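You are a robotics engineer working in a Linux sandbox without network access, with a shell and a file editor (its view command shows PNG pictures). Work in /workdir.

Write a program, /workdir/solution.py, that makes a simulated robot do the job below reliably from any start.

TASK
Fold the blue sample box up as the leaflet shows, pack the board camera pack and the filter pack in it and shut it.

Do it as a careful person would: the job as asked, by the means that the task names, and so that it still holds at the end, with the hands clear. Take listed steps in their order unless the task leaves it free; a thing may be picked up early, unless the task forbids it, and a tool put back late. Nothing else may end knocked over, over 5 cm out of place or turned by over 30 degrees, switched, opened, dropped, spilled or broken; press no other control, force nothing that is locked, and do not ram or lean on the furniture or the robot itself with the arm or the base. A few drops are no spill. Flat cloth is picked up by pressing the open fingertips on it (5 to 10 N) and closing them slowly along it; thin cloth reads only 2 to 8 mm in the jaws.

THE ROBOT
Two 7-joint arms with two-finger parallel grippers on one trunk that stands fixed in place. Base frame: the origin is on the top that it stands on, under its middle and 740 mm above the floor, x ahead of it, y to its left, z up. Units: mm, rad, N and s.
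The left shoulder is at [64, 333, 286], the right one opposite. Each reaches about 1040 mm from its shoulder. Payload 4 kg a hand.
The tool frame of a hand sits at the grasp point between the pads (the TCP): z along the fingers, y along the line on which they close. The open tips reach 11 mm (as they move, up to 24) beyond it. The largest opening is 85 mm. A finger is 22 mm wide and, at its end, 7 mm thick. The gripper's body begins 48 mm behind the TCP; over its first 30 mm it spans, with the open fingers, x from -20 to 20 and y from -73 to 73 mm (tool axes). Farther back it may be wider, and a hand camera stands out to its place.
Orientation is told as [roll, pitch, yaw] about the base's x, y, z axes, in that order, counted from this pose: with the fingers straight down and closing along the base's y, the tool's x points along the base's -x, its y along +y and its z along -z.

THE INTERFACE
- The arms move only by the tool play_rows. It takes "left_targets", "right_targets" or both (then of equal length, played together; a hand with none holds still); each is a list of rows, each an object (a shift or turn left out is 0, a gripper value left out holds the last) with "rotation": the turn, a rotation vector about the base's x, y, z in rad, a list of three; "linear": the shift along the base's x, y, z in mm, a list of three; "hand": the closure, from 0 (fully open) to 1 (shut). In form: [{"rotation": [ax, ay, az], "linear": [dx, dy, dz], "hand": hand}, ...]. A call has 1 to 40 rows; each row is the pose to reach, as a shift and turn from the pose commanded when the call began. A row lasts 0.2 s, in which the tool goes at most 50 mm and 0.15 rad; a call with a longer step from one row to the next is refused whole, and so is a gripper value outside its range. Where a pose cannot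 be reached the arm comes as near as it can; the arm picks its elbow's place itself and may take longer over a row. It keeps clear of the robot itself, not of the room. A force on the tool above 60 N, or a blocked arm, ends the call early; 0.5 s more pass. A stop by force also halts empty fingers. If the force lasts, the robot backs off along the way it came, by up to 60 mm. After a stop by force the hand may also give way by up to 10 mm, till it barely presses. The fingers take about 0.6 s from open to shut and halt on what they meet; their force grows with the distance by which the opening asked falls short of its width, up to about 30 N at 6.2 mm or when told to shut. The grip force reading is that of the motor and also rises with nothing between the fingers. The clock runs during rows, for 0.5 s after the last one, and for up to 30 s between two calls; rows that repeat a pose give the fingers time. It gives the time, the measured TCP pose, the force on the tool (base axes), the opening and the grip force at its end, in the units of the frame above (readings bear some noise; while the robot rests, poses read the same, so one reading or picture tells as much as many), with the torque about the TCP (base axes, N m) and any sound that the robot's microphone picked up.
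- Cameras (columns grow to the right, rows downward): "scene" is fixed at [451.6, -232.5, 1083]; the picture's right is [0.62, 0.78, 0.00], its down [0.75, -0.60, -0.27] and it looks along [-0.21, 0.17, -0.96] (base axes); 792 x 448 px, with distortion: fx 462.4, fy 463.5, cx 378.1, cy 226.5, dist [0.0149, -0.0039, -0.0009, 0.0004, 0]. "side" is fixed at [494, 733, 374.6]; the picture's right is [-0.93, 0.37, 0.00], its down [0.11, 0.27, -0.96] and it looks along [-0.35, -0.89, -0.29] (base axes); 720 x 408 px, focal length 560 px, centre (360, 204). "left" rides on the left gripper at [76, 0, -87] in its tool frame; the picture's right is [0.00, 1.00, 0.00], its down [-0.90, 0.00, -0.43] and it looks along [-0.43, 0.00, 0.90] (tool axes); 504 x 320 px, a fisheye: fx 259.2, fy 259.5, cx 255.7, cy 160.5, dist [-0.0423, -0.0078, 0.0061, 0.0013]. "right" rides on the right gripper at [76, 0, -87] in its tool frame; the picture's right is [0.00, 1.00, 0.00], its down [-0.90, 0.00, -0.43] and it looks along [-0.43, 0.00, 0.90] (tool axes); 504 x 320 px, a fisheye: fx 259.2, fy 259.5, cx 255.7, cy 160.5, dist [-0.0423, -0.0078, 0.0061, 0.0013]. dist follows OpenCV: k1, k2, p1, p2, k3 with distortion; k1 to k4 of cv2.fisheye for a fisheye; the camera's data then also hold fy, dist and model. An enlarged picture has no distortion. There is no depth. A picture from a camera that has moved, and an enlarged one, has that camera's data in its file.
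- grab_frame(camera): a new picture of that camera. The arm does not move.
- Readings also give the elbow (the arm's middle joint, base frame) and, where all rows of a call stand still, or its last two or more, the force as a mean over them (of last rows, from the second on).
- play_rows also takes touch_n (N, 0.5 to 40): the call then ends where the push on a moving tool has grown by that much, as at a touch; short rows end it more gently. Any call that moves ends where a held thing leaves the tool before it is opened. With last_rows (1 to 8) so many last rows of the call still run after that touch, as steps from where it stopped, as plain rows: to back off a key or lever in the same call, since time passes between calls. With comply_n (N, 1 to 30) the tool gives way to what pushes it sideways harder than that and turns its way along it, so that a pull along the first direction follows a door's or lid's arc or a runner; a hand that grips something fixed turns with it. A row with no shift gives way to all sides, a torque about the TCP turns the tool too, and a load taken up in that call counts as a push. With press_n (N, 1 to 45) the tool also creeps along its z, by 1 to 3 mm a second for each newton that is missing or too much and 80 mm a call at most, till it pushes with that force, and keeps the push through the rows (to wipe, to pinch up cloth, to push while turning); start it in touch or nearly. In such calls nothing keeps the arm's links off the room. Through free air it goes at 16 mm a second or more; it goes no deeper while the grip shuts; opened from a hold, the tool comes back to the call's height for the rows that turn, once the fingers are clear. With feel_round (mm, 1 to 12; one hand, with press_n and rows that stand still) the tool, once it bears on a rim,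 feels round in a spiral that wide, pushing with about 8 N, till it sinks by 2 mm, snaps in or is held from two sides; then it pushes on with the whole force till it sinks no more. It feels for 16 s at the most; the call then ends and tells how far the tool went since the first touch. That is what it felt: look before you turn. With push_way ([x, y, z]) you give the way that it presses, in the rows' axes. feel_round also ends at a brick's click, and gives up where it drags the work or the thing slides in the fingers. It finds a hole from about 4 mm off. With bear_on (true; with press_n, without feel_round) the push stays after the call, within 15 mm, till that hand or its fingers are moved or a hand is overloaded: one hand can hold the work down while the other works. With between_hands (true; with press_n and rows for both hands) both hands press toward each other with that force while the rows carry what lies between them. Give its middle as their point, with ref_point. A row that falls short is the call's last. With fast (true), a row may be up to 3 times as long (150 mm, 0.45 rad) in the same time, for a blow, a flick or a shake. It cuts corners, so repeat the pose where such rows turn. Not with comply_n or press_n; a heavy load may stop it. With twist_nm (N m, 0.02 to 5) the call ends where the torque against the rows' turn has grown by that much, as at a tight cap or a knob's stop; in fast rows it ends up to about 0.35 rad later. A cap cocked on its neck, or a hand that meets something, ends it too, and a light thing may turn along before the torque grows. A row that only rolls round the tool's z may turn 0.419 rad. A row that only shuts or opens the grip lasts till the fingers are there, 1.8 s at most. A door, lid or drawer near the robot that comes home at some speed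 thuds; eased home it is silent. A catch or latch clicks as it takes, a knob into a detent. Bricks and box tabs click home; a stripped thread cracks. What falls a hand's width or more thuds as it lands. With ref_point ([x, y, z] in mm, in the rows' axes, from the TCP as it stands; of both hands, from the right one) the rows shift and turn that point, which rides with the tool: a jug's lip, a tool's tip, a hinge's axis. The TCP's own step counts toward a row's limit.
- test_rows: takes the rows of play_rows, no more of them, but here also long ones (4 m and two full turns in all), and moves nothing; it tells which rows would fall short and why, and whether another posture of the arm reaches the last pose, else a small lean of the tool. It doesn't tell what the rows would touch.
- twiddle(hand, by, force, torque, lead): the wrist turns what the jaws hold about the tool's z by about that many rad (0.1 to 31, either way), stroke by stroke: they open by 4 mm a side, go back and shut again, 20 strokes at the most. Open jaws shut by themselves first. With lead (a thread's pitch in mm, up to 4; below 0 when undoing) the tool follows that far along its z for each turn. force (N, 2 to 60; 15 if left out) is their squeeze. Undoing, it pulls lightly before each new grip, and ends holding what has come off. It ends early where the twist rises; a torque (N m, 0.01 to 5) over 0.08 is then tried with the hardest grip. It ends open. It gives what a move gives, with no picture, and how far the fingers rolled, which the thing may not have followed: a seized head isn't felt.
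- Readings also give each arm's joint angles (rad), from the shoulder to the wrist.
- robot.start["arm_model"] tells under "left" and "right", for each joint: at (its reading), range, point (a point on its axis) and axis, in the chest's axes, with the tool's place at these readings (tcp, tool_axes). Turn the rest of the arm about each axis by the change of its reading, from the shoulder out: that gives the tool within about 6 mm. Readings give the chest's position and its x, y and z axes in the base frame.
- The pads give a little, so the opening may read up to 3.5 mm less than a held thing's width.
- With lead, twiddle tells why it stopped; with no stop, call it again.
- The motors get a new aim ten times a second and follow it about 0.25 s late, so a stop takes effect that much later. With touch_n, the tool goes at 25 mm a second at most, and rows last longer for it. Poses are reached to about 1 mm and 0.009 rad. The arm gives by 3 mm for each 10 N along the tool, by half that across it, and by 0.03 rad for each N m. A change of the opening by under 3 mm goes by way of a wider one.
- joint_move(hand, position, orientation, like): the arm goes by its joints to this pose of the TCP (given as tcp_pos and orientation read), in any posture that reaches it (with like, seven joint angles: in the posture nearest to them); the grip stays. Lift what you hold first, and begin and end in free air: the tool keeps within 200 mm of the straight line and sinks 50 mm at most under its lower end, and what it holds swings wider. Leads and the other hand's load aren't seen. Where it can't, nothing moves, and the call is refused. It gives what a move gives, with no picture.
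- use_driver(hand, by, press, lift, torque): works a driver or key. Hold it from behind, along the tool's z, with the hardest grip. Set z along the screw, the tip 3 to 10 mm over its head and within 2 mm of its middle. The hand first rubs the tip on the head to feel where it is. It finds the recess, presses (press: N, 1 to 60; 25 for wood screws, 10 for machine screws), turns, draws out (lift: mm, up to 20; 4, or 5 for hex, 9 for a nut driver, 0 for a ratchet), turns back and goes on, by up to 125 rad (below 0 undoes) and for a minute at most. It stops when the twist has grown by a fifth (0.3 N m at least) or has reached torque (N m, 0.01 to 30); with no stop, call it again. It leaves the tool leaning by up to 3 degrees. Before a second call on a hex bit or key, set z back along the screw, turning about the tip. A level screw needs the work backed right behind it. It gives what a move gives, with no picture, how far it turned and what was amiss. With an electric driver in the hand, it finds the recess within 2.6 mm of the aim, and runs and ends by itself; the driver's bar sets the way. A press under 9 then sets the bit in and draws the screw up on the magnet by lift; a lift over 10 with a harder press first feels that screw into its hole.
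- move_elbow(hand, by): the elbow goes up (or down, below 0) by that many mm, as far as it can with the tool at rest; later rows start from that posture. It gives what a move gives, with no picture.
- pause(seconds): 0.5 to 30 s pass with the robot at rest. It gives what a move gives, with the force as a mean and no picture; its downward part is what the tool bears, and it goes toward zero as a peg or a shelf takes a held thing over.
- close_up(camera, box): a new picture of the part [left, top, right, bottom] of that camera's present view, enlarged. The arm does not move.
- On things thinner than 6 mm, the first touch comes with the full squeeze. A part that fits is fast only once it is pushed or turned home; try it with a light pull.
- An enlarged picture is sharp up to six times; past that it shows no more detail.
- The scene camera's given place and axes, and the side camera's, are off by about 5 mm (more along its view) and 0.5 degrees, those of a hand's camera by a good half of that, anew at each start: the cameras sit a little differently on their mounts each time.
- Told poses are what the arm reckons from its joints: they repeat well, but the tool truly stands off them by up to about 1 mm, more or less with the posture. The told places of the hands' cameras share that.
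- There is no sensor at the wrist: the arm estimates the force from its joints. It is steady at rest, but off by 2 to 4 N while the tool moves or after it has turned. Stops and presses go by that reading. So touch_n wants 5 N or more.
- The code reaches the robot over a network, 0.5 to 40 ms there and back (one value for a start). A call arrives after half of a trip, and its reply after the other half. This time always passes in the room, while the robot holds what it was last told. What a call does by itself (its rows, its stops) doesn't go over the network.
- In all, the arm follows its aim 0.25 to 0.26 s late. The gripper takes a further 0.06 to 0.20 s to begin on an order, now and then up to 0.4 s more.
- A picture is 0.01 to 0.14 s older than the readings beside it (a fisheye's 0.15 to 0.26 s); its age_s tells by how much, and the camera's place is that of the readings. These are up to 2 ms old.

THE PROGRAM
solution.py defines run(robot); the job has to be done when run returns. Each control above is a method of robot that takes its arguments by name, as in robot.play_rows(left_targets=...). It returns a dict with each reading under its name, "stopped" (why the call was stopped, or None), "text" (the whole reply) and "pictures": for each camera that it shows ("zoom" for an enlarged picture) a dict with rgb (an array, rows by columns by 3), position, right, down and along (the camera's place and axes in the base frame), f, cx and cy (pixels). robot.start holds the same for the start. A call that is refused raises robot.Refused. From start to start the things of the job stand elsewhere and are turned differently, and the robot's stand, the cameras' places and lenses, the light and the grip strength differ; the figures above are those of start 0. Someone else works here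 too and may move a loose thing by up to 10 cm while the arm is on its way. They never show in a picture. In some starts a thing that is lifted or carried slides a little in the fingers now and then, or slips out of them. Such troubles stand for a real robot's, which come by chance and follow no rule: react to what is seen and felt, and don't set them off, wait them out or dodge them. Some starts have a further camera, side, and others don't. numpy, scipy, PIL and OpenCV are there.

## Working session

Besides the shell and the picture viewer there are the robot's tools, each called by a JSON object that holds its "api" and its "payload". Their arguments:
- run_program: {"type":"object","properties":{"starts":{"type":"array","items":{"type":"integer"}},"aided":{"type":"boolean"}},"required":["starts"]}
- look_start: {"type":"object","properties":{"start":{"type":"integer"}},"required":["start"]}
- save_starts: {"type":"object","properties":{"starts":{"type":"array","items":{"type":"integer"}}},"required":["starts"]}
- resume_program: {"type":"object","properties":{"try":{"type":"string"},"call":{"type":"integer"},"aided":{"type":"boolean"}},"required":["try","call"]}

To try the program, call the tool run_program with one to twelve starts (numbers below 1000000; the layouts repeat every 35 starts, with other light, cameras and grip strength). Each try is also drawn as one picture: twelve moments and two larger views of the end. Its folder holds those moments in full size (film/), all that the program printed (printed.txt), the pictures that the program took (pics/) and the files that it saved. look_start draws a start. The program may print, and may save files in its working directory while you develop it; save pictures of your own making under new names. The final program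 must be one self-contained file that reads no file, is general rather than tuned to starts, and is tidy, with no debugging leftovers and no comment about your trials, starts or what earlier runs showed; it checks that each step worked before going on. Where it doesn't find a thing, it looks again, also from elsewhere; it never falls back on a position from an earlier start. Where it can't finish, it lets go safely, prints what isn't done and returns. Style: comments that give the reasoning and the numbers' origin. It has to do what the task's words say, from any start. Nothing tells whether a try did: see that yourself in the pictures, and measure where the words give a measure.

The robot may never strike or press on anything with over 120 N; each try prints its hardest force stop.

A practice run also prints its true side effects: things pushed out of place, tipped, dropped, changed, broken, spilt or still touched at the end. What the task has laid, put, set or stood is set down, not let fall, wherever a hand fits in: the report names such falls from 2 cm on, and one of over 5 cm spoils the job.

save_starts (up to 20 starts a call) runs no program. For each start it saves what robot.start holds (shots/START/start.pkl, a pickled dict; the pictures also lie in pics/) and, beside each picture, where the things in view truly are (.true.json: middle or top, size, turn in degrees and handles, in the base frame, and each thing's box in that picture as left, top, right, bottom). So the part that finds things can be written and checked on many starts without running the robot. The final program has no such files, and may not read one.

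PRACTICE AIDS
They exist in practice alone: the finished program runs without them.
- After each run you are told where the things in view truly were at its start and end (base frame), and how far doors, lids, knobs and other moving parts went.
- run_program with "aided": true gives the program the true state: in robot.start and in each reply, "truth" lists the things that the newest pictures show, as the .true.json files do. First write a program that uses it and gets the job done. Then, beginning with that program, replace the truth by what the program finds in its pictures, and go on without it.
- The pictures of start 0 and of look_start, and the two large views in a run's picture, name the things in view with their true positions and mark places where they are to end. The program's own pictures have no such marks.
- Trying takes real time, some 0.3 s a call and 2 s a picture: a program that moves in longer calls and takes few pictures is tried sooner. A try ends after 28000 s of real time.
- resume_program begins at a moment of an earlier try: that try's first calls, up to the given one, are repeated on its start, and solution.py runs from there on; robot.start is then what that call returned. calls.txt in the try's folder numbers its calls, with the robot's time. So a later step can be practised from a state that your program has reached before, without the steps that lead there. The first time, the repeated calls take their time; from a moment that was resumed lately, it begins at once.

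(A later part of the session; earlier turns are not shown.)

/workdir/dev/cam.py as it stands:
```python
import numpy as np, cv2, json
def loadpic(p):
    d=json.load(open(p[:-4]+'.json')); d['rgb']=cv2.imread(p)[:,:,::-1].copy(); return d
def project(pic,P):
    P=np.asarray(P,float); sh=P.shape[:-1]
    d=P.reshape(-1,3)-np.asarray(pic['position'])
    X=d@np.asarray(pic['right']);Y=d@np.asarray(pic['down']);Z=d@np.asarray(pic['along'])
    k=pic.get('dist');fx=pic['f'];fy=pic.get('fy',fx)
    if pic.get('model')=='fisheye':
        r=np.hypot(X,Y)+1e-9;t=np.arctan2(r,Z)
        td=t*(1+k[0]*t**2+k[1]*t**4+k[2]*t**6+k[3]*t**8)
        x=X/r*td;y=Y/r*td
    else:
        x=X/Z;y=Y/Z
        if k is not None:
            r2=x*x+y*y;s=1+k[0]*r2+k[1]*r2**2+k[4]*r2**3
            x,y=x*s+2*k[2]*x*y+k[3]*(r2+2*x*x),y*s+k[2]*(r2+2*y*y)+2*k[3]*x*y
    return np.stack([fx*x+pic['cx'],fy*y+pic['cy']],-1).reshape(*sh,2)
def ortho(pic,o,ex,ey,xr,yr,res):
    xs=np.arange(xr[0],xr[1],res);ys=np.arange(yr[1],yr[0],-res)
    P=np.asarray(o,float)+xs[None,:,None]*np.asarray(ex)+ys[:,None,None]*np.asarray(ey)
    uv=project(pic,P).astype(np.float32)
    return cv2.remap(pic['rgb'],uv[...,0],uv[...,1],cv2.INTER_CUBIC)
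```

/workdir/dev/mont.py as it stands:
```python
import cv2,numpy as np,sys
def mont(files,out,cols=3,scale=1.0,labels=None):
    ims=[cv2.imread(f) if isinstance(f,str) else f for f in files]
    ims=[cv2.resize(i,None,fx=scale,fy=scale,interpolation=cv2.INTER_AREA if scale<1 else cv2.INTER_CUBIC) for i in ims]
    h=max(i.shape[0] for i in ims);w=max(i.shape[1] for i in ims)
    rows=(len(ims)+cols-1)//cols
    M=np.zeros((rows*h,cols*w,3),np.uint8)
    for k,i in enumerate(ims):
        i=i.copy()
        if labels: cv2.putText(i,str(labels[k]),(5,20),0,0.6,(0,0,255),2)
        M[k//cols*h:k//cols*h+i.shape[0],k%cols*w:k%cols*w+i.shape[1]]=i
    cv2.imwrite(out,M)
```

View /workdir/dev/a.png

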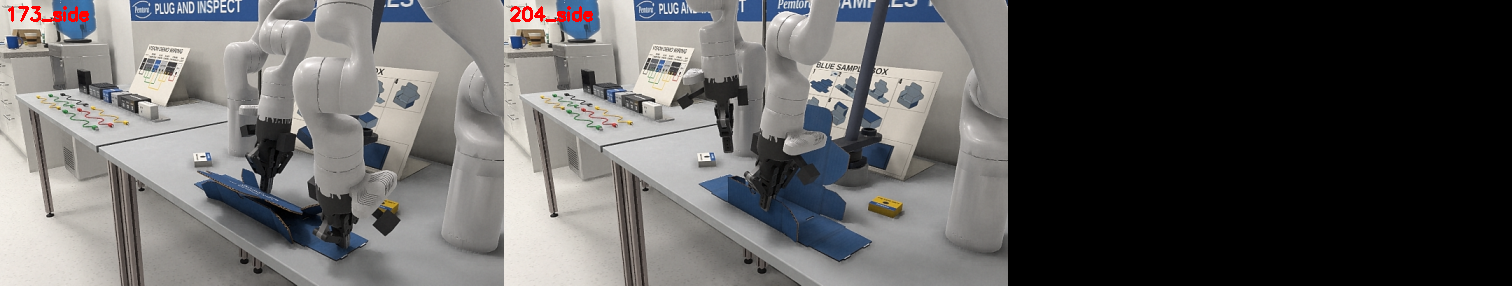

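```bash
cd /workdir/dev; ls; cat lib0.py
```

```text
a.png
b.png
cam.py
e1.py
e10.py
e11.py
e12.py
e13.py
e14.py
e2.py
e3.py
e4.py
e5.py
e6.py
e7.py
e8.py
e9.py
geo.py
lib0.py
m0.png
m1.png
m2.png
model.py
mont.py
ov.py
p.sh
run.sh
steps.py
t1.py
z.py
import numpy as np, json, cv2
from scipy.spatial.transform import Rotation as Rot
np.set_printoptions(precision=1,suppress=True,linewidth=200)
exec(open('/workdir/dev/cam.py').read())
R0=np.diag([-1.,1,-1])
A=lambda *v: np.array(v,float)
def unit(v): v=np.asarray(v,float); return v/np.linalg.norm(v)
def rot(ax,deg): return Rot.from_rotvec(unit(ax)*np.radians(deg)).as_matrix()
def rv(R): return Rot.from_matrix(R).as_rotvec()
X,Y,Z=np.eye(3)
def frame(z,x):
    z=unit(z);x=np.asarray(x,float);x=unit(x-z*(x@z));return np.stack([x,np.cross(z,x),z],1)
SH={'front wall':'F','back wall':'B','right front ear':'rfe','left front ear':'lfe','right back ear':'rbe','left back ear':'lbe','right outer wall':'ro','right wall top':'rt','right inner wall':'ri','left outer wall':'lo','left wall top':'lt','left inner wall':'li','lid':'L','right lid wing':'rw','left lid wing':'lw','tuck flap':'T'}
def fm(v,n=1): return '('+' '.join(f'{x:.{n}f}' for x in v)+')'
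DOWN=frame(-Z,X)
def tool(az,lx=0,ly=0):
    """tool pointing down, camera toward az, wrist leaning lx deg toward +x, ly toward +y"""
    u=unit([np.tan(np.radians(lx)),np.tan(np.radians(ly)),1]);return frame(-u,rot(Z,az)@X)
def split(h,p,R):
    ax=np.cross(-Z,R[:,2]);n=np.linalg.norm(ax);t=ax/n*np.arctan2(n,-R[2,2]) if n>1e-9 else ax
    V=Rot.from_rotvec(-t).as_matrix()@R;w=p-309.5*R[:,2]-A(60,330 if h=='left' else -330,0)
    out=np.arctan2(w[1],w[0]);az=np.arctan2(V[1,0],V[0,0])
    return np.r_[t,out+(az-out+np.pi)%(2*np.pi)-np.pi]
def join(s): return Rot.from_rotvec(s[:3]).as_matrix()@rot(Z,np.degrees(s[3]))@DOWN
def delta(h,a,b,unwind):
    d=split(h,*b)-split(h,*a)
    if not unwind or abs((d[3]+np.pi)%(2*np.pi)-np.pi)<.8: d[3]=(d[3]+np.pi)%(2*np.pi)-np.pi
    return d
class Bot:
    def __init__(s,robot):
        s.r=robot;s.o=robot.start;s.pics=dict(robot.start.get('pictures',{}));s.cmd={};s.n=0
        for h in('left','right'): s.sync(h)
    def pose(s,h):
        return np.array(s.o[h+'_tcp_pos'],float),Rot.from_euler('xyz',s.o[h+'_orientation']).as_matrix()@R0
    def sync(s,h): s.cmd[h]=s.pose(h)
    def take(s,o):
        s.n+=1
        s.o={**s.o,**o};s.pics.update(o.get('pictures',{}));return o
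    def path(s,way,v=150,w=0.65,unwind=False,**kw):
        """way: {hand:[(p,R[,grip]),...]} equal lengths"""
        rows={h:[] for h in way};cur={h:s.cmd[h] for h in way}
        for i in range(len(next(iter(way.values())))):
            n=1
            for h in way:
                p,R=way[h][i][:2]
                n=max(n,np.linalg.norm(p-cur[h][0])/(v*.2),np.linalg.norm(delta(h,cur[h],(p,R),unwind))/(w*.2))
            n=int(np.ceil(n-1e-6))
            for h in way:
                p,R=way[h][i][:2];g=way[h][i][2] if len(way[h][i])>2 else None
                s0=split(h,*cur[h]);d=delta(h,cur[h],(p,R),unwind)
                for k in range(1,n+1): rows[h].append((cur[h][0]+(p-cur[h][0])*k/n,join(s0+d*k/n),g))
                cur[h]=(np.array(p,float),R)
        N=len(next(iter(rows.values())))
        for a in range(0,N,40):
            args={}
            for h in rows:
                p0,Q=s.cmd[h];L=[]
                for p,R,g in rows[h][a:a+40]:
                    r={'linear':[float(x) for x in p-p0],'rotation':[float(x) for x in rv(R@Q.T)]}
                    if g is not None: r['hand']=float(g)
                    L.append(r)
                args[h+'_targets']=L
            o=s.take(s.r.play_rows(**args,**kw))
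            extra=[l for l in o['text'].split('\n') if not l.startswith(('left_','right_','time_s','chest','left joints','right joints','stops so far')) and 'changed by as much as was asked' not in l]
            if extra: print('   >>',' | '.join(extra)[:300])
            for h in rows:
                s.cmd[h]=rows[h][a:a+40][-1][:2]
                if o['stopped'] or h+' hand out of reach' in o['text'] or 'press_n' in kw or 'comply_n' in kw: s.sync(h)
            if o['stopped'] and 'limit' in o['text']: s.say('FORCE');print(' '*3000);raise SystemExit
            if o['stopped']: return o['stopped']
    c=A(262,0,0);Q=rot(Z,90)
    def W(s,p,R,g=None,pt=(0,0,24)): return (s.c+s.Q@(np.asarray(p,float)-R@np.asarray(pt,float)),s.Q@R,g)
    def mv(s,h,*wps,**kw): return s.path({h:list(wps)},**kw)
    def press(s,h,p,R,n):
        s.mv(h,s.W(np.asarray(p,float)+8*Z,R,1));s.by(h,[0,0,-18],touch_n=6);s.path({h:[s.cmd[h]]*7},press_n=n,bear_on=True,push_way=[0,0,-1])
    def go(s,h,p,R=None,g=None,**kw): return s.path({h:[(np.asarray(p,float),s.cmd[h][1] if R is None else R,g)]},**kw)
    def by(s,h,d,**kw): return s.go(h,s.cmd[h][0]+np.asarray(d,float),**kw)
    def grip(s,h,g): return s.go(h,s.cmd[h][0],g=g)
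    def wait(s,t): s.take(s.r.pause(seconds=t))
    def look(s,c): return s.take(s.r.grab_frame(camera=c))['pictures'][c]
    def zoom(s,c,P,rad):
        pic=s.pics[c] if c in s.pics else s.look(c);P=np.asarray(P,float);uv=project(pic,P);k=pic['f']*rad/np.linalg.norm(P-pic['position'])
        H,W=pic['rgb'].shape[:2]
        b=[max(0,uv[0]-k*W/H),max(0,uv[1]-k),min(W,uv[0]+k*W/H),min(H,uv[1]+k)]
        return s.take(s.r.close_up(camera=c,box=[float(x) for x in b]))['pictures']['zoom']
    def truth(s): return {t['name'].replace('blue sample box ',''):t for t in s.o.get('truth',[])}
    def box(s):
        T=s.truth();b=T['blue sample box'];a=np.radians(b['yaw'])
        return A(b['centre'][0],b['centre'][1],0),rot(Z,b['yaw'])
    def say(s,tag,hs=('left','right')):
        T=s.truth();b=T.get('blue sample box')
        t=f"[{s.n}] {tag} t={s.o['time_s']:.0f} "
        for h in hs: t+=f"{h[0].upper()} e{fm(s.pose(h)[0]-s.cmd[h][0])} F{fm(s.o[h+'_ft_force'])} o{s.o[h+'_opening']:.0f} "
        if b: t+=f"box{fm(b['centre'],0)}{b['yaw']:.0f},{b['tilt']:.0f} "
        t+=' '.join(f"{v}={T[k]['now']:.0f}" for k,v in SH.items() if k in T and abs(T[k]['now'])>=1)
        print(t)

def tiplen(w): return 24-56.83+np.sqrt(57.15**2-(w/2-6)**2)
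def G(w): return float(np.clip(1-w/85.3,0,1))
def at(P,R,pt): return (np.asarray(P,float)-R@np.asarray(pt,float),R)
```

```bash
cd /workdir/dev; cat geo.py steps.py e14.py e12.py; cat run.sh p.sh z.py cam.py
```

```text
def behind(H,d0,a,L,m,R):
    """tip of the shut fingers when they hold a flap at angle a from behind"""
    a=np.radians(a);d=d0*np.cos(a)+Z*np.sin(a);n=d0*np.sin(a)-Z*np.cos(a);u=-R[:,2]
    k=0 if abs(R[:,0]@d0)>abs(R[:,1]@d0) else 1
    f=R[:,k]*np.sign(R[:,k]@d0)*(11,7)[k]
    return H+1.5*n+f+(L*d-m*u if u@n<0 else (L-m)*d)
def earpush(s,t,e,rho,z,R,x0=85,h=32):
    e=np.radians(e);d=A(s*np.cos(e),-t*np.sin(e),0);n=A(s*np.sin(e),t*np.cos(e),0);u=-R[:,2]
    return A(s*x0,t*54,z)+rho*d+n*(1.5+11*abs(n@R[:,0])+7*abs(n@R[:,1])+max(0,-n@u)*h/u[2])
def side_tool(s,az,lx,ly): return tool(az if s>0 else 180-az,s*lx,ly)
EARKEY={1:np.array([(-16,48,30,0,30,-35),(20,46,28,0,28,-33),(60,40,20,-30,20,-27),(100,36,15,-60,12,-22),(160,36,15,-90,8,-22)],float),
        -1:np.array([(-16,38,28,0,0,-8),(40,38,28,-30,0,-6),(100,36,28,-70,3,-5),(160,36,28,-90,5,-5)],float)}
def earpose(s,t,e):
    K=EARKEY[t];rho,z,az,lx,ly=[np.interp(e,K[:,0],K[:,k]) for k in range(1,6)];R=side_tool(s,az,lx,ly)
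    return earpush(s,t,e,rho,z,R,h=np.interp(rho,(36,48),(56,46))-z),R
HAND={1:'left',-1:'right'}
def swing_pose(b,th):
    F=A(62,54,1.5)+rot(X,-th)@A(0,-108,0);R=rot(X,-min(th,20))
    return b.W(F+R@A(0,0,35),R@DOWN)
def over_back(b):
    W=b.W;R=tool(180,0,8)
    P=lambda a,x,L,m,R=R:W(behind(A(x,54,1.5),Y,a,L,m,R),R,1)
    s=behind(A(-97,54,1.5),Y,33,154,20,R)+A(0,12,0)
    b.mv('right',W(s+A(-40,-10,110),R,1),W(s+A(-8,0,60),R),W(s,R));b.look('scene');b.say('behind',['right'])
    b.mv('right',*[P(a,-97,154,20) for a in range(33,94,5)],v=100);b.look('scene');b.say('lid93',['right'])
    b.mv('right',*[P(a,-97,154,20) for a in range(98,119,5)],P(122,-55,150,20),v=100);b.say('lid122',['right'])
    b.mv('right',P(125,-30,65,15),v=100);b.say('slid',['right'])
    b.mv('right',*[P(a,-30,65,15) for a in range(130,159,4)],v=40);b.wait(6);b.look('scene');b.look('side');b.say('pressed',['right'])
    b.mv('right',P(140,-30,65,15),P(125,-30,65,15),P(122,-55,150,20),P(110,-97,154,20),P(95,-97,154,20),P(78,-97,154,20),v=120)
    b.by('right',[0,-30,90]);b.look('scene');b.say('back up',[])
def over_front(b):
    W=b.W;R=tool(180,0,-14)
    P=lambda a,R=R:W(behind(A(-30,-54,1.5),-Y,a,61,15,R),R,1)
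    b.mv('right',W([-190,60,250],tool(180)),W([-150,-90,200],R),W([-30,-115,90],R),P(50))
    b.mv('right',*[P(a) for a in range(60,131,10)],v=120);b.mv('right',*[P(a) for a in range(134,159,4)],v=40);b.wait(6);b.say('pressed',['right'])
    b.mv('right',*[P(a) for a in range(140,69,-10)],v=120);b.by('right',[0,0,70]);b.look('scene');b.say('front up',[])
def hold_front(b,s):
    h=HAND[s];R=side_tool(s,0,12,0);p=A(s*38,-54,35)
    b.mv(h,b.W(p-70*R[:,2],R,G(45)),b.W(p,R));b.grip(h,1);b.say('hold',[h])
def ear(b,s,t,peak=150):
    h=HAND[s];P=lambda e,g=None:b.W(*earpose(s,t,e),g);p,R=earpose(s,t,-16)
    if t>0: b.mv(h,b.W(p+A(s*60,-60,90),R,1),b.W(p+A(s*25,6,0),R),b.W(p+A(0,6,0),R))
    else: b.mv(h,b.W(p+A(0,-8,70),R,1),b.W(p+A(0,-8,0),R))
    b.say('ear at',[h])
    b.mv(h,*[P(e) for e in range(-16,45,10)],v=80);b.look('scene');b.say('ear44',[h])
    b.mv(h,*[P(e) for e in np.linspace(54,peak,10)],v=80);b.wait(6);b.look('scene');b.say('earpeak',[h])
    b.mv(h,*[P(e) for e in np.linspace(peak-15,70,6)],v=120);p,R=b.cmd[h];b.go(h,p-80*R[:,2]);b.say('ear rest',[])
def run(robot):
    b=Bot(robot);W=b.W
    b.c=A(348,0,0);b.mv('left',*[swing_pose(b,k) for k in range(50,-1,-5)],v=100)
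    b.c=A(262,0,0);b.mv('left',swing_pose(b,0),v=100);b.look('scene');b.say('back',['left'])
    b.grip('left',G(50));b.by('left',[0,0,60])
    b.mv('left',W([195,0,90],tool(0,10,-22)));b.press('left',[195,0,5],tool(0,10,-22),30)
    over_back(b)
    if b.truth()['back wall']['now']>100: return
    over_front(b)
    b.mv('right',W([-160,-80,130],tool(180,0,-14)))
    b.by('left',[0,0,110]);b.sync('left');hold_front(b,1)
    ear(b,-1,1);ear(b,-1,-1);b.look('side')
    print(' '*3000)
def run(robot):
    b=Bot(robot);W=b.W
    b.by('left',[0,0,5]);HB=A(62,54,1.5)
    def hold(th):
        F=HB+rot(X,-th)@A(0,-108,0);R=rot(X,-min(th,20))
        return W(F+R@A(0,0,35),R@DOWN)
    p,R,_=hold(0);b.go('left',p+5*Z,R,v=60);b.go('left',p,R);b.say('canon')
    b.mv('right',W([-70,105,60],tool(180,0,8)));b.press('right',[-70,105,3],tool(180,0,8),15)
    b.mv('left',*[hold(k) for k in range(0,86,5)],v=80);b.look('scene');b.say('th85')
    b.wait(6);b.look('side')
    b.mv('left',*[hold(k) for k in range(85,49,-5)],v=80)
    b.by('right',[0,0,30]);b.sync('right');b.mv('right',W([-110,110,130],tool(180,0,0)),W([-300,-60,250],tool(180)));b.say('away')
    b.c=A(262,-70,0);b.Q=rot(Z,104);b.mv('left',hold(50),v=60);b.look('scene');b.say('shifted')
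    b.mv('left',*[hold(k) for k in range(50,-1,-5)],v=60);b.look('scene');b.say('down');b.look('side')
    b.c=A(262,0,0);b.Q=rot(Z,90);b.mv('left',hold(0),v=60);b.look('scene');b.say('back')
    b.grip('left',G(50));b.by('left',[0,0,60]);b.say('released')
    b.mv('left',W([175,0,90],tool(0,0,-10)));b.press('left',[175,0,3],tool(0,0,-10),15);b.look('scene');b.look('side');b.say('held')
    print(' '*3000)
#!/bin/bash
cd /workdir/dev; cat lib0.py geo.py steps.py $1 > /workdir/solution.py
#!/bin/bash
# print last n runs
for d in $(ls -d /workdir/runs/* | sort -V | tail -${1:-1}); do echo "== $d"; grep -v '^ *$' $d/printed.txt | cut -c1-${2:-220}; done; date
import sys,glob,os
from mont import *
d=sorted(glob.glob('/workdir/runs/*'),key=lambda p:int(os.path.basename(p).split('_')[0]))[-1]
pat=sys.argv[1] if len(sys.argv)>1 else 'zoom'
f=sorted(glob.glob(d+f'/pics/*{pat}*.png'))
if len(sys.argv)>4: f=eval('f'+sys.argv[4])
mont(f,'/workdir/dev/a.png',int(sys.argv[2]) if len(sys.argv)>2 else 3,float(sys.argv[3]) if len(sys.argv)>3 else .8,[os.path.basename(x)[:-4] for x in f]);print(d,len(f))
import numpy as np, cv2, json
def loadpic(p):
    d=json.load(open(p[:-4]+'.json')); d['rgb']=cv2.imread(p)[:,:,::-1].copy(); return d
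def project(pic,P):
    P=np.asarray(P,float); sh=P.shape[:-1]
    d=P.reshape(-1,3)-np.asarray(pic['position'])
    X=d@np.asarray(pic['right']);Y=d@np.asarray(pic['down']);Z=d@np.asarray(pic['along'])
    k=pic.get('dist');fx=pic['f'];fy=pic.get('fy',fx)
    if pic.get('model')=='fisheye':
        r=np.hypot(X,Y)+1e-9;t=np.arctan2(r,Z)
        td=t*(1+k[0]*t**2+k[1]*t**4+k[2]*t**6+k[3]*t**8)
        x=X/r*td;y=Y/r*td
    else:
        x=X/Z;y=Y/Z
        if k is not None:
            r2=x*x+y*y;s=1+k[0]*r2+k[1]*r2**2+k[4]*r2**3
            x,y=x*s+2*k[2]*x*y+k[3]*(r2+2*x*x),y*s+k[2]*(r2+2*y*y)+2*k[3]*x*y
    return np.stack([fx*x+pic['cx'],fy*y+pic['cy']],-1).reshape(*sh,2)
def ortho(pic,o,ex,ey,xr,yr,res):
    xs=np.arange(xr[0],xr[1],res);ys=np.arange(yr[1],yr[0],-res)
    P=np.asarray(o,float)+xs[None,:,None]*np.asarray(ex)+ys[:,None,None]*np.asarray(ey)
    uv=project(pic,P).astype(np.float32)
    return cv2.remap(pic['rgb'],uv[...,0],uv[...,1],cv2.INTER_CUBIC)
```

```bash
cd /workdir/dev; ./p.sh 1; cat model.py; cat e8.py; cat e6.py
```

```text
== /workdir/runs/025_start32
[3] back t=342 L e(-0.4 -0.8 0.8) F(1.2 0.4 0.1) o3 box(261 -1 2)90,0 F=90 B=38 rfe=-12 lfe=-12
[11] behind t=355 R e(-0.6 0.3 -0.6) F(-0.5 1.4 -0.3) o0 box(261 -1 2)90,0 F=67 B=38 rfe=-12 T=1
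[13] lid93 t=358 R e(-0.8 -0.3 -0.5) F(-0.8 1.3 -1.2) o0 box(261 -1 2)90,0 B=91 rfe=-12 L=6 lw=1 T=1
[14] lid122 t=361 R e(-0.9 0.8 -0.0) F(-1.2 -0.7 0.2) o0 box(261 -1 2)90,0 F=67 B=118 rfe=-12 L=6 lw=1 T=1
[15] slid t=362 R e(-0.9 -0.0 -0.0) F(-1.2 1.5 2.4) o0 box(261 -1 2)90,0 F=67 B=123 rfe=-12 lw=1
[19] pressed t=371 R e(-1.1 0.4 3.6) F(-4.4 0.3 13.1) o0 box(261 -1 2)91,0 F=67 B=151 rfe=-12 rbe=-39 lbe=-39 lw=1
[22] back up t=375 box(263 -1 2)91,0 F=67 B=88 rfe=-12 rbe=-16 lbe=-16 L=2 lw=1
[26] pressed t=390 R e(1.4 1.0 4.6) F(3.8 -0.9 13.6) o0 box(260 -1 2)90,0 F=148 B=87 rfe=-28 lfe=-28 rbe=-16 lbe=-16 L=1 lw=1
[29] front up t=393 box(260 -1 2)90,0 F=87 B=87 rfe=-13 lfe=-13 rbe=-16 L=1 lw=1
[33] hold t=399 L e(0.1 -0.1 -0.2) F(-1.4 -0.8 1.0) o3 box(262 0 2)90,0 F=90 B=86 rfe=-13 lfe=-13 rbe=-16 L=1 lw=1
[34] ear at t=402 R e(-2.9 -0.6 -0.1) F(-1.3 -5.0 -0.2) o0 box(263 2 2)89,0 F=90 B=90 rfe=-13 rbe=-16 lbe=-20 L=1 lw=1
[36] ear44 t=404 R e(0.1 0.4 -0.1) F(-1.5 -1.2 -0.5) o0 box(262 0 2)90,0 F=90 B=93 rfe=-13 lfe=-13 lbe=45 L=1 lw=1
[39] earpeak t=414 R e(0.2 0.4 -0.2) F(0.0 -1.1 0.0) o0 box(261 1 2)90,0 F=90 B=78 rfe=-13 lfe=-13 lbe=142 lw=1
[41] ear rest t=418 box(262 0 2)90,0 F=90 B=78 rfe=-13 lfe=-13 rbe=-16 lbe=83 lw=1
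[42] ear at t=420 R e(-0.6 -0.2 -0.9) F(0.8 2.0 -0.4) o0 box(262 0 2)90,0 F=90 B=78 rfe=-13 lfe=-13 rbe=-16 lbe=83
[44] ear44 t=422 R e(-0.3 0.3 -0.3) F(1.8 0.1 -1.2) o0 box(261 1 2)89,0 F=90 B=78 rfe=-13 lfe=41 rbe=-16 lbe=83 lw=1
[47] earpeak t=431 R e(-0.5 0.3 -0.5) F(-1.8 -0.3 0.9) o0 box(262 0 2)90,0 F=90 B=78 rfe=-13 lfe=149 lbe=83 lw=1
[49] ear rest t=434 box(262 0 2)90,0 F=90 B=78 rfe=-13 lfe=87 rbe=-16 lbe=83 lw=1
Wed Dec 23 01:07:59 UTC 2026
"""offline reach + clearance model"""
import numpy as np,pickle,cv2
from scipy.spatial.transform import Rotation as Rot
exec(open('/workdir/dev/lib0.py').read().split('class Bot')[0])
def tiplen(w): return 24-56.83+np.sqrt(57.15**2-(w/2-6)**2)
def at(P,R,pt): return (np.asarray(P,float)-R@np.asarray(pt,float),R)
_S=pickle.load(open('/workdir/shots/32/start.pkl','rb'));ARM=_S['arm_model'];CH=np.array(_S['chest position'])
def fk(h,q):
    m=ARM[h];R=np.eye(3);t=np.zeros(3);P=[];Ax=[]
    for i in range(7):
        p=np.array(m['point'][i]);a=unit(m['axis'][i]);P.append(R@p+t+CH);Ax.append(R@a)
        Ri=Rot.from_rotvec(a*(q[i]-m['at'][i])).as_matrix();t=R@(p-Ri@p)+t;R=R@Ri
    return R@np.array(m['tcp'])+t+CH,R@np.array(m['tool_axes']).T,np.array(P),np.array(Ax)
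def ik(h,p,R,q,n=60):
    rg=np.array(ARM[h]['range']);q=np.array(q,float)
    for _ in range(n):
        pp,RR,P,Ax=fk(h,q);e=np.r_[(p-pp)/300,rv(R@RR.T)]
        if np.abs(e).max()<5e-4:break
        J=np.vstack([np.cross(Ax,pp-P).T/300,Ax.T]);free=np.ones(7,bool)
        for _k in range(3):
            Jf=J*free;d=Jf.T@np.linalg.solve(Jf@Jf.T+1e-3*np.eye(6),e)
            bad=free&(((q+d>rg[:,1])&(d>0))|((q+d<rg[:,0])&(d<0)))
            if not bad.any():break
            free&=~bad
        q=np.clip(q+d/max(1,np.abs(d).max()/.3),rg[:,0],rg[:,1])
    pp,RR,P,Ax=fk(h,q)
    return q,np.linalg.norm(p-pp)+100*np.linalg.norm(rv(R@RR.T)),P
def seed(h,p,R):
    """elbow-up posture reached from the vertical tool; returns best q, err"""
    sh=A(60,330 if h=='left' else -330,286);w=p-309.5*R[:,2];az=np.arctan2(w[1]-sh[1],w[0]-sh[0])*(-1 if h=="left" else 1);best=None
    for q7 in(-2.4,-1.2,0,1.2,2.4):
        q,e,P=ik(h,p,R,[az,.2,0,1.9,0,1.,q7])
        s=e+0.3*(abs(q[2])+abs(q[4])*.3)
        if best is None or s<best[0]:best=(s,q,e,P)
    return best[1:]
def seg(y,z,a,b):
    a=np.array(a,float);d=np.array(b,float)-a;t=np.clip(((y-a[0])*d[0]+(z-a[1])*d[1])/(d@d),0,1)
    return np.hypot(y-a[0]-t*d[0],z-a[1]-t*d[1])
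def ext(d2,dx): return np.where((d2>0)&(dx>0),np.hypot(d2,dx),np.maximum(d2,dx))
def rect(y,z,y0,y1,z0,z1): return ext(np.maximum(y0-y,y-y1),np.maximum(z0-z,z-z1))
def hand_parts(P,p,R,w):
    L=(P-p)@R;x,y,z=L[:,0],np.abs(L[:,1]),L[:,2];t=tiplen(w);r=np.hypot(x,y)
    J=(w/2+7,t-44.3);ph=np.arctan2(J[1]+77.2,J[0]-12.7);K=(30.6+31.7*np.cos(ph-np.radians(49.6+6.9)),-83.7+31.7*np.sin(ph-np.radians(49.6+6.9)))
    F=(J[0]+18,J[1]-6.6)
    return {'finger':ext(rect(y,z,w/2,w/2+7,t-37.5,t),np.abs(x)-11),
     'link':np.minimum.reduce([ext(seg(y,z,J,F)-6,np.abs(x)-14),ext(seg(y,z,F,K)-6,np.abs(x)-14),ext(seg(y,z,J,(12.7,-77))-6,np.abs(x)-20),ext(seg(y,z,K,(30.6,-83.7))-6,np.abs(x)-14)]),
     'palm':np.minimum(ext(rect(y,z,-30,30,-90,-60),np.abs(x)-20),ext(r-38,np.maximum(z+76,-150-z))),
     'wrist':ext(r-46,np.maximum(z+145,-350-z)),
     'cam':np.minimum.reduce([ext(rect(x,z,55,100,-118,-72),y-22),ext(rect(x,z,30,80,-135,-105),y-15),ext(rect(x,z,30,78,-185,-150),y-45),ext(rect(x,z,-72,-35,-135,-90),y-22)])}
_g=np.stack(np.meshgrid(np.arange(-76,104,5.),np.arange(-78,79,5.),np.arange(-350,26,5.),indexing='ij'),-1).reshape(-1,3);_c={}
def hand_pts(p,R,w):
    k=round(w/5)*5
    if k not in _c:
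        d=np.minimum.reduce(list(hand_parts(_g,np.zeros(3),np.eye(3),k).values()));_c[k]=_g[(d<=1)&(d>-4)]
    return p+_c[k]@R.T
def poly(pts,step=3.):
    pts=np.array(pts,np.float32);lo,hi=pts.min(0),pts.max(0)
    g=np.stack(np.meshgrid(np.arange(lo[0],hi[0],step),np.arange(lo[1],hi[1],step)),-1).reshape(-1,2)
    g=[q for q in g if cv2.pointPolygonTest(pts,(float(q[0]),float(q[1])),False)>0]
    for a,b in zip(pts,np.roll(pts,-1,0)): g+=list(np.linspace(a,b,int(np.linalg.norm(b-a)/2)+2))
    g=np.array(g);return np.c_[g,np.full(len(g),1.5)]
def rc(x0,x1,y0,y1): return [(x0,y0),(x1,y0),(x1,y1),(x0,y1)]
EAR=[(85,56.5),(130,56.5),(134.5,61),(134.5,97),(109,111.5),(85,113)]
WING=[(77,117.5),(100,127),(109,135),(115,143),(128.5,160),(128.5,194),(78.5,212),(77,212)]
PAN={'base':(None,poly(rc(-88,88,-54,54)),Z,Z),'F':('base',poly(rc(-85.5,85.5,-115,-54)),A(0,-54,1.5),-X),'B':('base',poly(rc(-85.5,85.5,54,115)),A(0,54,1.5),X),
 'L':('B',poly(rc(-78.5,78.5,115,219.5)),A(0,115,1.5),X),'T':('L',poly([(-72.5,219.5),(72.5,219.5),(72.5,256),(67,269),(54.5,274),(-54.5,274),(-67,269),(-72.5,256)]),A(0,219.5,1.5),X)}
for n,s in(('r',1),('l',-1)):
    m=lambda P,t=1:poly([(s*x,t*y) for x,y in P])
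    PAN[n+'fe']=('F',m(EAR,-1),A(s*85,0,1.5),-s*Y);PAN[n+'be']=('B',m(EAR),A(s*85,0,1.5),-s*Y);PAN[n+'w']=('L',m(WING),A(s*77,0,1.5),-s*Y)
    PAN[n+'o']=('base',m(rc(88,149.5,-55.3,55.3)),A(s*88,0,1.5),-s*Y);PAN[n+'t']=(n+'o',m(rc(149.5,156,-51,51)),A(s*149.5,0,1.5),-s*Y)
    PAN[n+'i']=(n+'t',m([(156,-51),(214.3,-48.3),(214.3,-38),(217.5,-38),(217.5,38),(214.3,38),(214.3,48.3),(156,51)]),A(s*156,0,1.5),-s*Y)
def xf(n,ang):
    par,_,o,ax=PAN[n]
    if par is None:return np.eye(3),np.zeros(3)
    R,t=xf(par,ang);Ri=rot(ax,ang.get(n,0));return R@Ri,R@(o-Ri@o)+t
def pt_on(n,ang,p): R,t=xf(n,ang);return R@np.asarray(p,float)+t
def mast(P):
    return np.minimum.reduce([ext(r-50,P[:,2]-95),ext(rect(P[:,0],P[:,1],-110,65,-28,28),np.abs(P[:,2]-105)-12),np.hypot(P[:,0]+.13*(P[:,2]-110),P[:,1])-20])
def check(tag,hands,ang,c=A(262,0,0),yaw=90,lim=6,reach=True,Qb=None):
    """hands {h:(p,R,w)} in box frame"""
    Q=rot(Z,yaw);out=[]
    for h,(p,R,w) in hands.items():
        o=[]
        for n in PAN:
            Rr,t=xf(n,ang);P=PAN[n][1]@Rr.T+t
            if Qb is not None:P=P@Qb[0].T+Qb[1]
            for k,d in hand_parts(P,p,R,w).items():
                if d.min()-1.5<(lim if k!='finger' else 2):o.append(f'{k}/{n}={d.min()-1.5:.0f}')
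        pw,Rw=c+Q@p,Q@R;HP=hand_pts(pw,Rw,w);m=mast(HP).min()
        if m<25:o.append(f'mast={m:.0f}')
        if HP[:,2].min()<-2:o.append(f'table={HP[:,2].min():.0f}')
        wd=np.linalg.norm(pw-309.5*Rw[:,2]-A(60,330 if h=='left' else -330,286));s=f'{h[0].upper()} wd{wd:.0f} xmax{HP[:,0].max():.0f}'
        if reach:
            q,e,P=seed(h,pw,Rw);s+=f' q5-7 {fm(q[4:])} el{fm(P[3],0)}'+(f' IKERR{e:.0f}' if e>1 else '')
        out.append(s+' '+' '.join(o))
    if len(hands)==2:
        a,b=hands.values();out.append(f'HH={min(d.min() for d in hand_parts(hand_pts(*a),*b).values()):.0f}')
    print(tag,' | '.join(out))
def clear(p,R,w,ang,names,skip=()):
    best=(99,'')
    for n in names:
        Rr,t=xf(n,ang);P=PAN[n][1]@Rr.T+t
        for k,d in hand_parts(P,p,R,w).items():
            if (k,n) not in skip and d.min()-1.5<best[0]:best=(d.min()-1.5,f'{k}/{n}')
    return best
def wd(h,p,R,c=A(262,0,0)):
    Q=rot(Z,90);return np.linalg.norm(c+Q@(p-309.5*R[:,2])-A(60,330 if h=='left' else -330,286))
def run(robot):
    b=Bot(robot);c,Q=A(248,-29,0),rot(Z,106)
    W=lambda p,R,g=None:(c+Q@np.asarray(p,float),Q@R,g)
    x=62;H=A(x,-54,1.5)
    Rl=frame(-Z,X);s=-1 if Rl[1,1]>0 else 1;pt=A(0,s*42.5,11)
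    def push(a,m=12):
        a_=np.radians(a)
        if a<=90: d=A(0,-61*np.cos(a_)-1.5*np.sin(a_),max(1,61*np.sin(a_)-m))
        else: d=rot(X,-a)@A(0,-(61-m),-1.5)
        return W(*at(H+d,Rl,pt))
    b.say('start',[])
    b.path({'left':[W(*at([x,-135,40],Rl,pt)),W(*at([x,-122,3],Rl,pt))]})
    for a in (45,60,90,90,115,130,145):
        b.path({'left':[push(k) for k in range(5,a+1,5)]},v=80);b.say(f'push{a}',['left'])
        b.path({'left':[push(k) for k in range(a,4,-5)]+[W(*at([x,-122,3],Rl,pt))]},v=120);b.say(f' rel',[])
        b.wait(2);b.say(f' 2s',[])
        b.wait(20);b.say(f' 22s',[])
    print(' '*3000)
def run(robot):
    b=Bot(robot);c,Q=A(251,-30,0),rot(Z,104)
    W=lambda p,R,g=None:(c+Q@np.asarray(p,float),Q@R,g)
    b.by('left',Q@A(0,-5,10))
    b.path({'right':[b.cmd['right']]*8},press_n=42,bear_on=True)
    x=62;H=A(x,-54,1.5)
    for tilt,pre,v,top in ((3,3,40,16),(3,5,40,16),(3,5,150,16),(10,5,150,16),(3,5,150,30),(3,5,150,45)):
        Rl=rot(X,tilt)@frame(-Z,X);s=-1 if Rl[1,1]>0 else 1;pt=A(0,s*42.5,11)
        b.path({'left':[W(*at([x,-121,10],Rl,pt))]})
        b.by('left',[0,0,-15],touch_n=5,v=15)
        b.by('left',Q@A(0,12,0),touch_n=6,v=10)
        b.by('left',Q@A(0,pre,0));
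        p,R=b.cmd['left'];P=Q.T@(p+R@pt-c);b.say(f'{tilt,pre,v,top} P{fm(P)}',['left'])
        b.path({'left':[W(*at(H+rot(X,-a)@(P-H),Rl,pt)) for a in np.linspace(0,top,2+top//12)[1:]]},v=v);b.say(f'  arc',['left'])
        b.wait(1);b.say(f'  wait',['left'])
        b.by('left',Q@A(0,-35,0));b.say('  off',[])
        if b.truth()['front wall']['now']>4:break
    print(' '*3000)
```

View /workdir/start0/pics/000_scene.png

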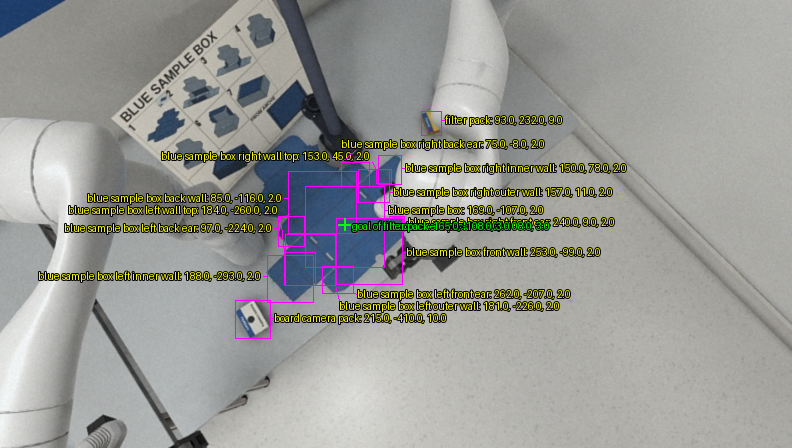

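```bash
cd /workdir/dev; python3 z.py side 2 1.0 "[-2:]"; ls /workdir/runs/025_start32 /workdir/runs/025_start32/pics | head -50
```

```text
/workdir/runs/025_start32 2
/workdir/runs/025_start32:
calls.txt
film
film.png
pics
printed.txt
solution.py

/workdir/runs/025_start32/pics:
157_scene.json
157_scene.png
165_scene.json
165_scene.png
167_scene.json
167_scene.png
172_scene.json
172_scene.png
173_side.json
173_side.png
176_scene.json
176_scene.png
183_scene.json
183_scene.png
190_scene.json
190_scene.png
193_scene.json
193_scene.png
198_scene.json
198_scene.png
201_scene.json
201_scene.png
204_side.json
204_side.png
```

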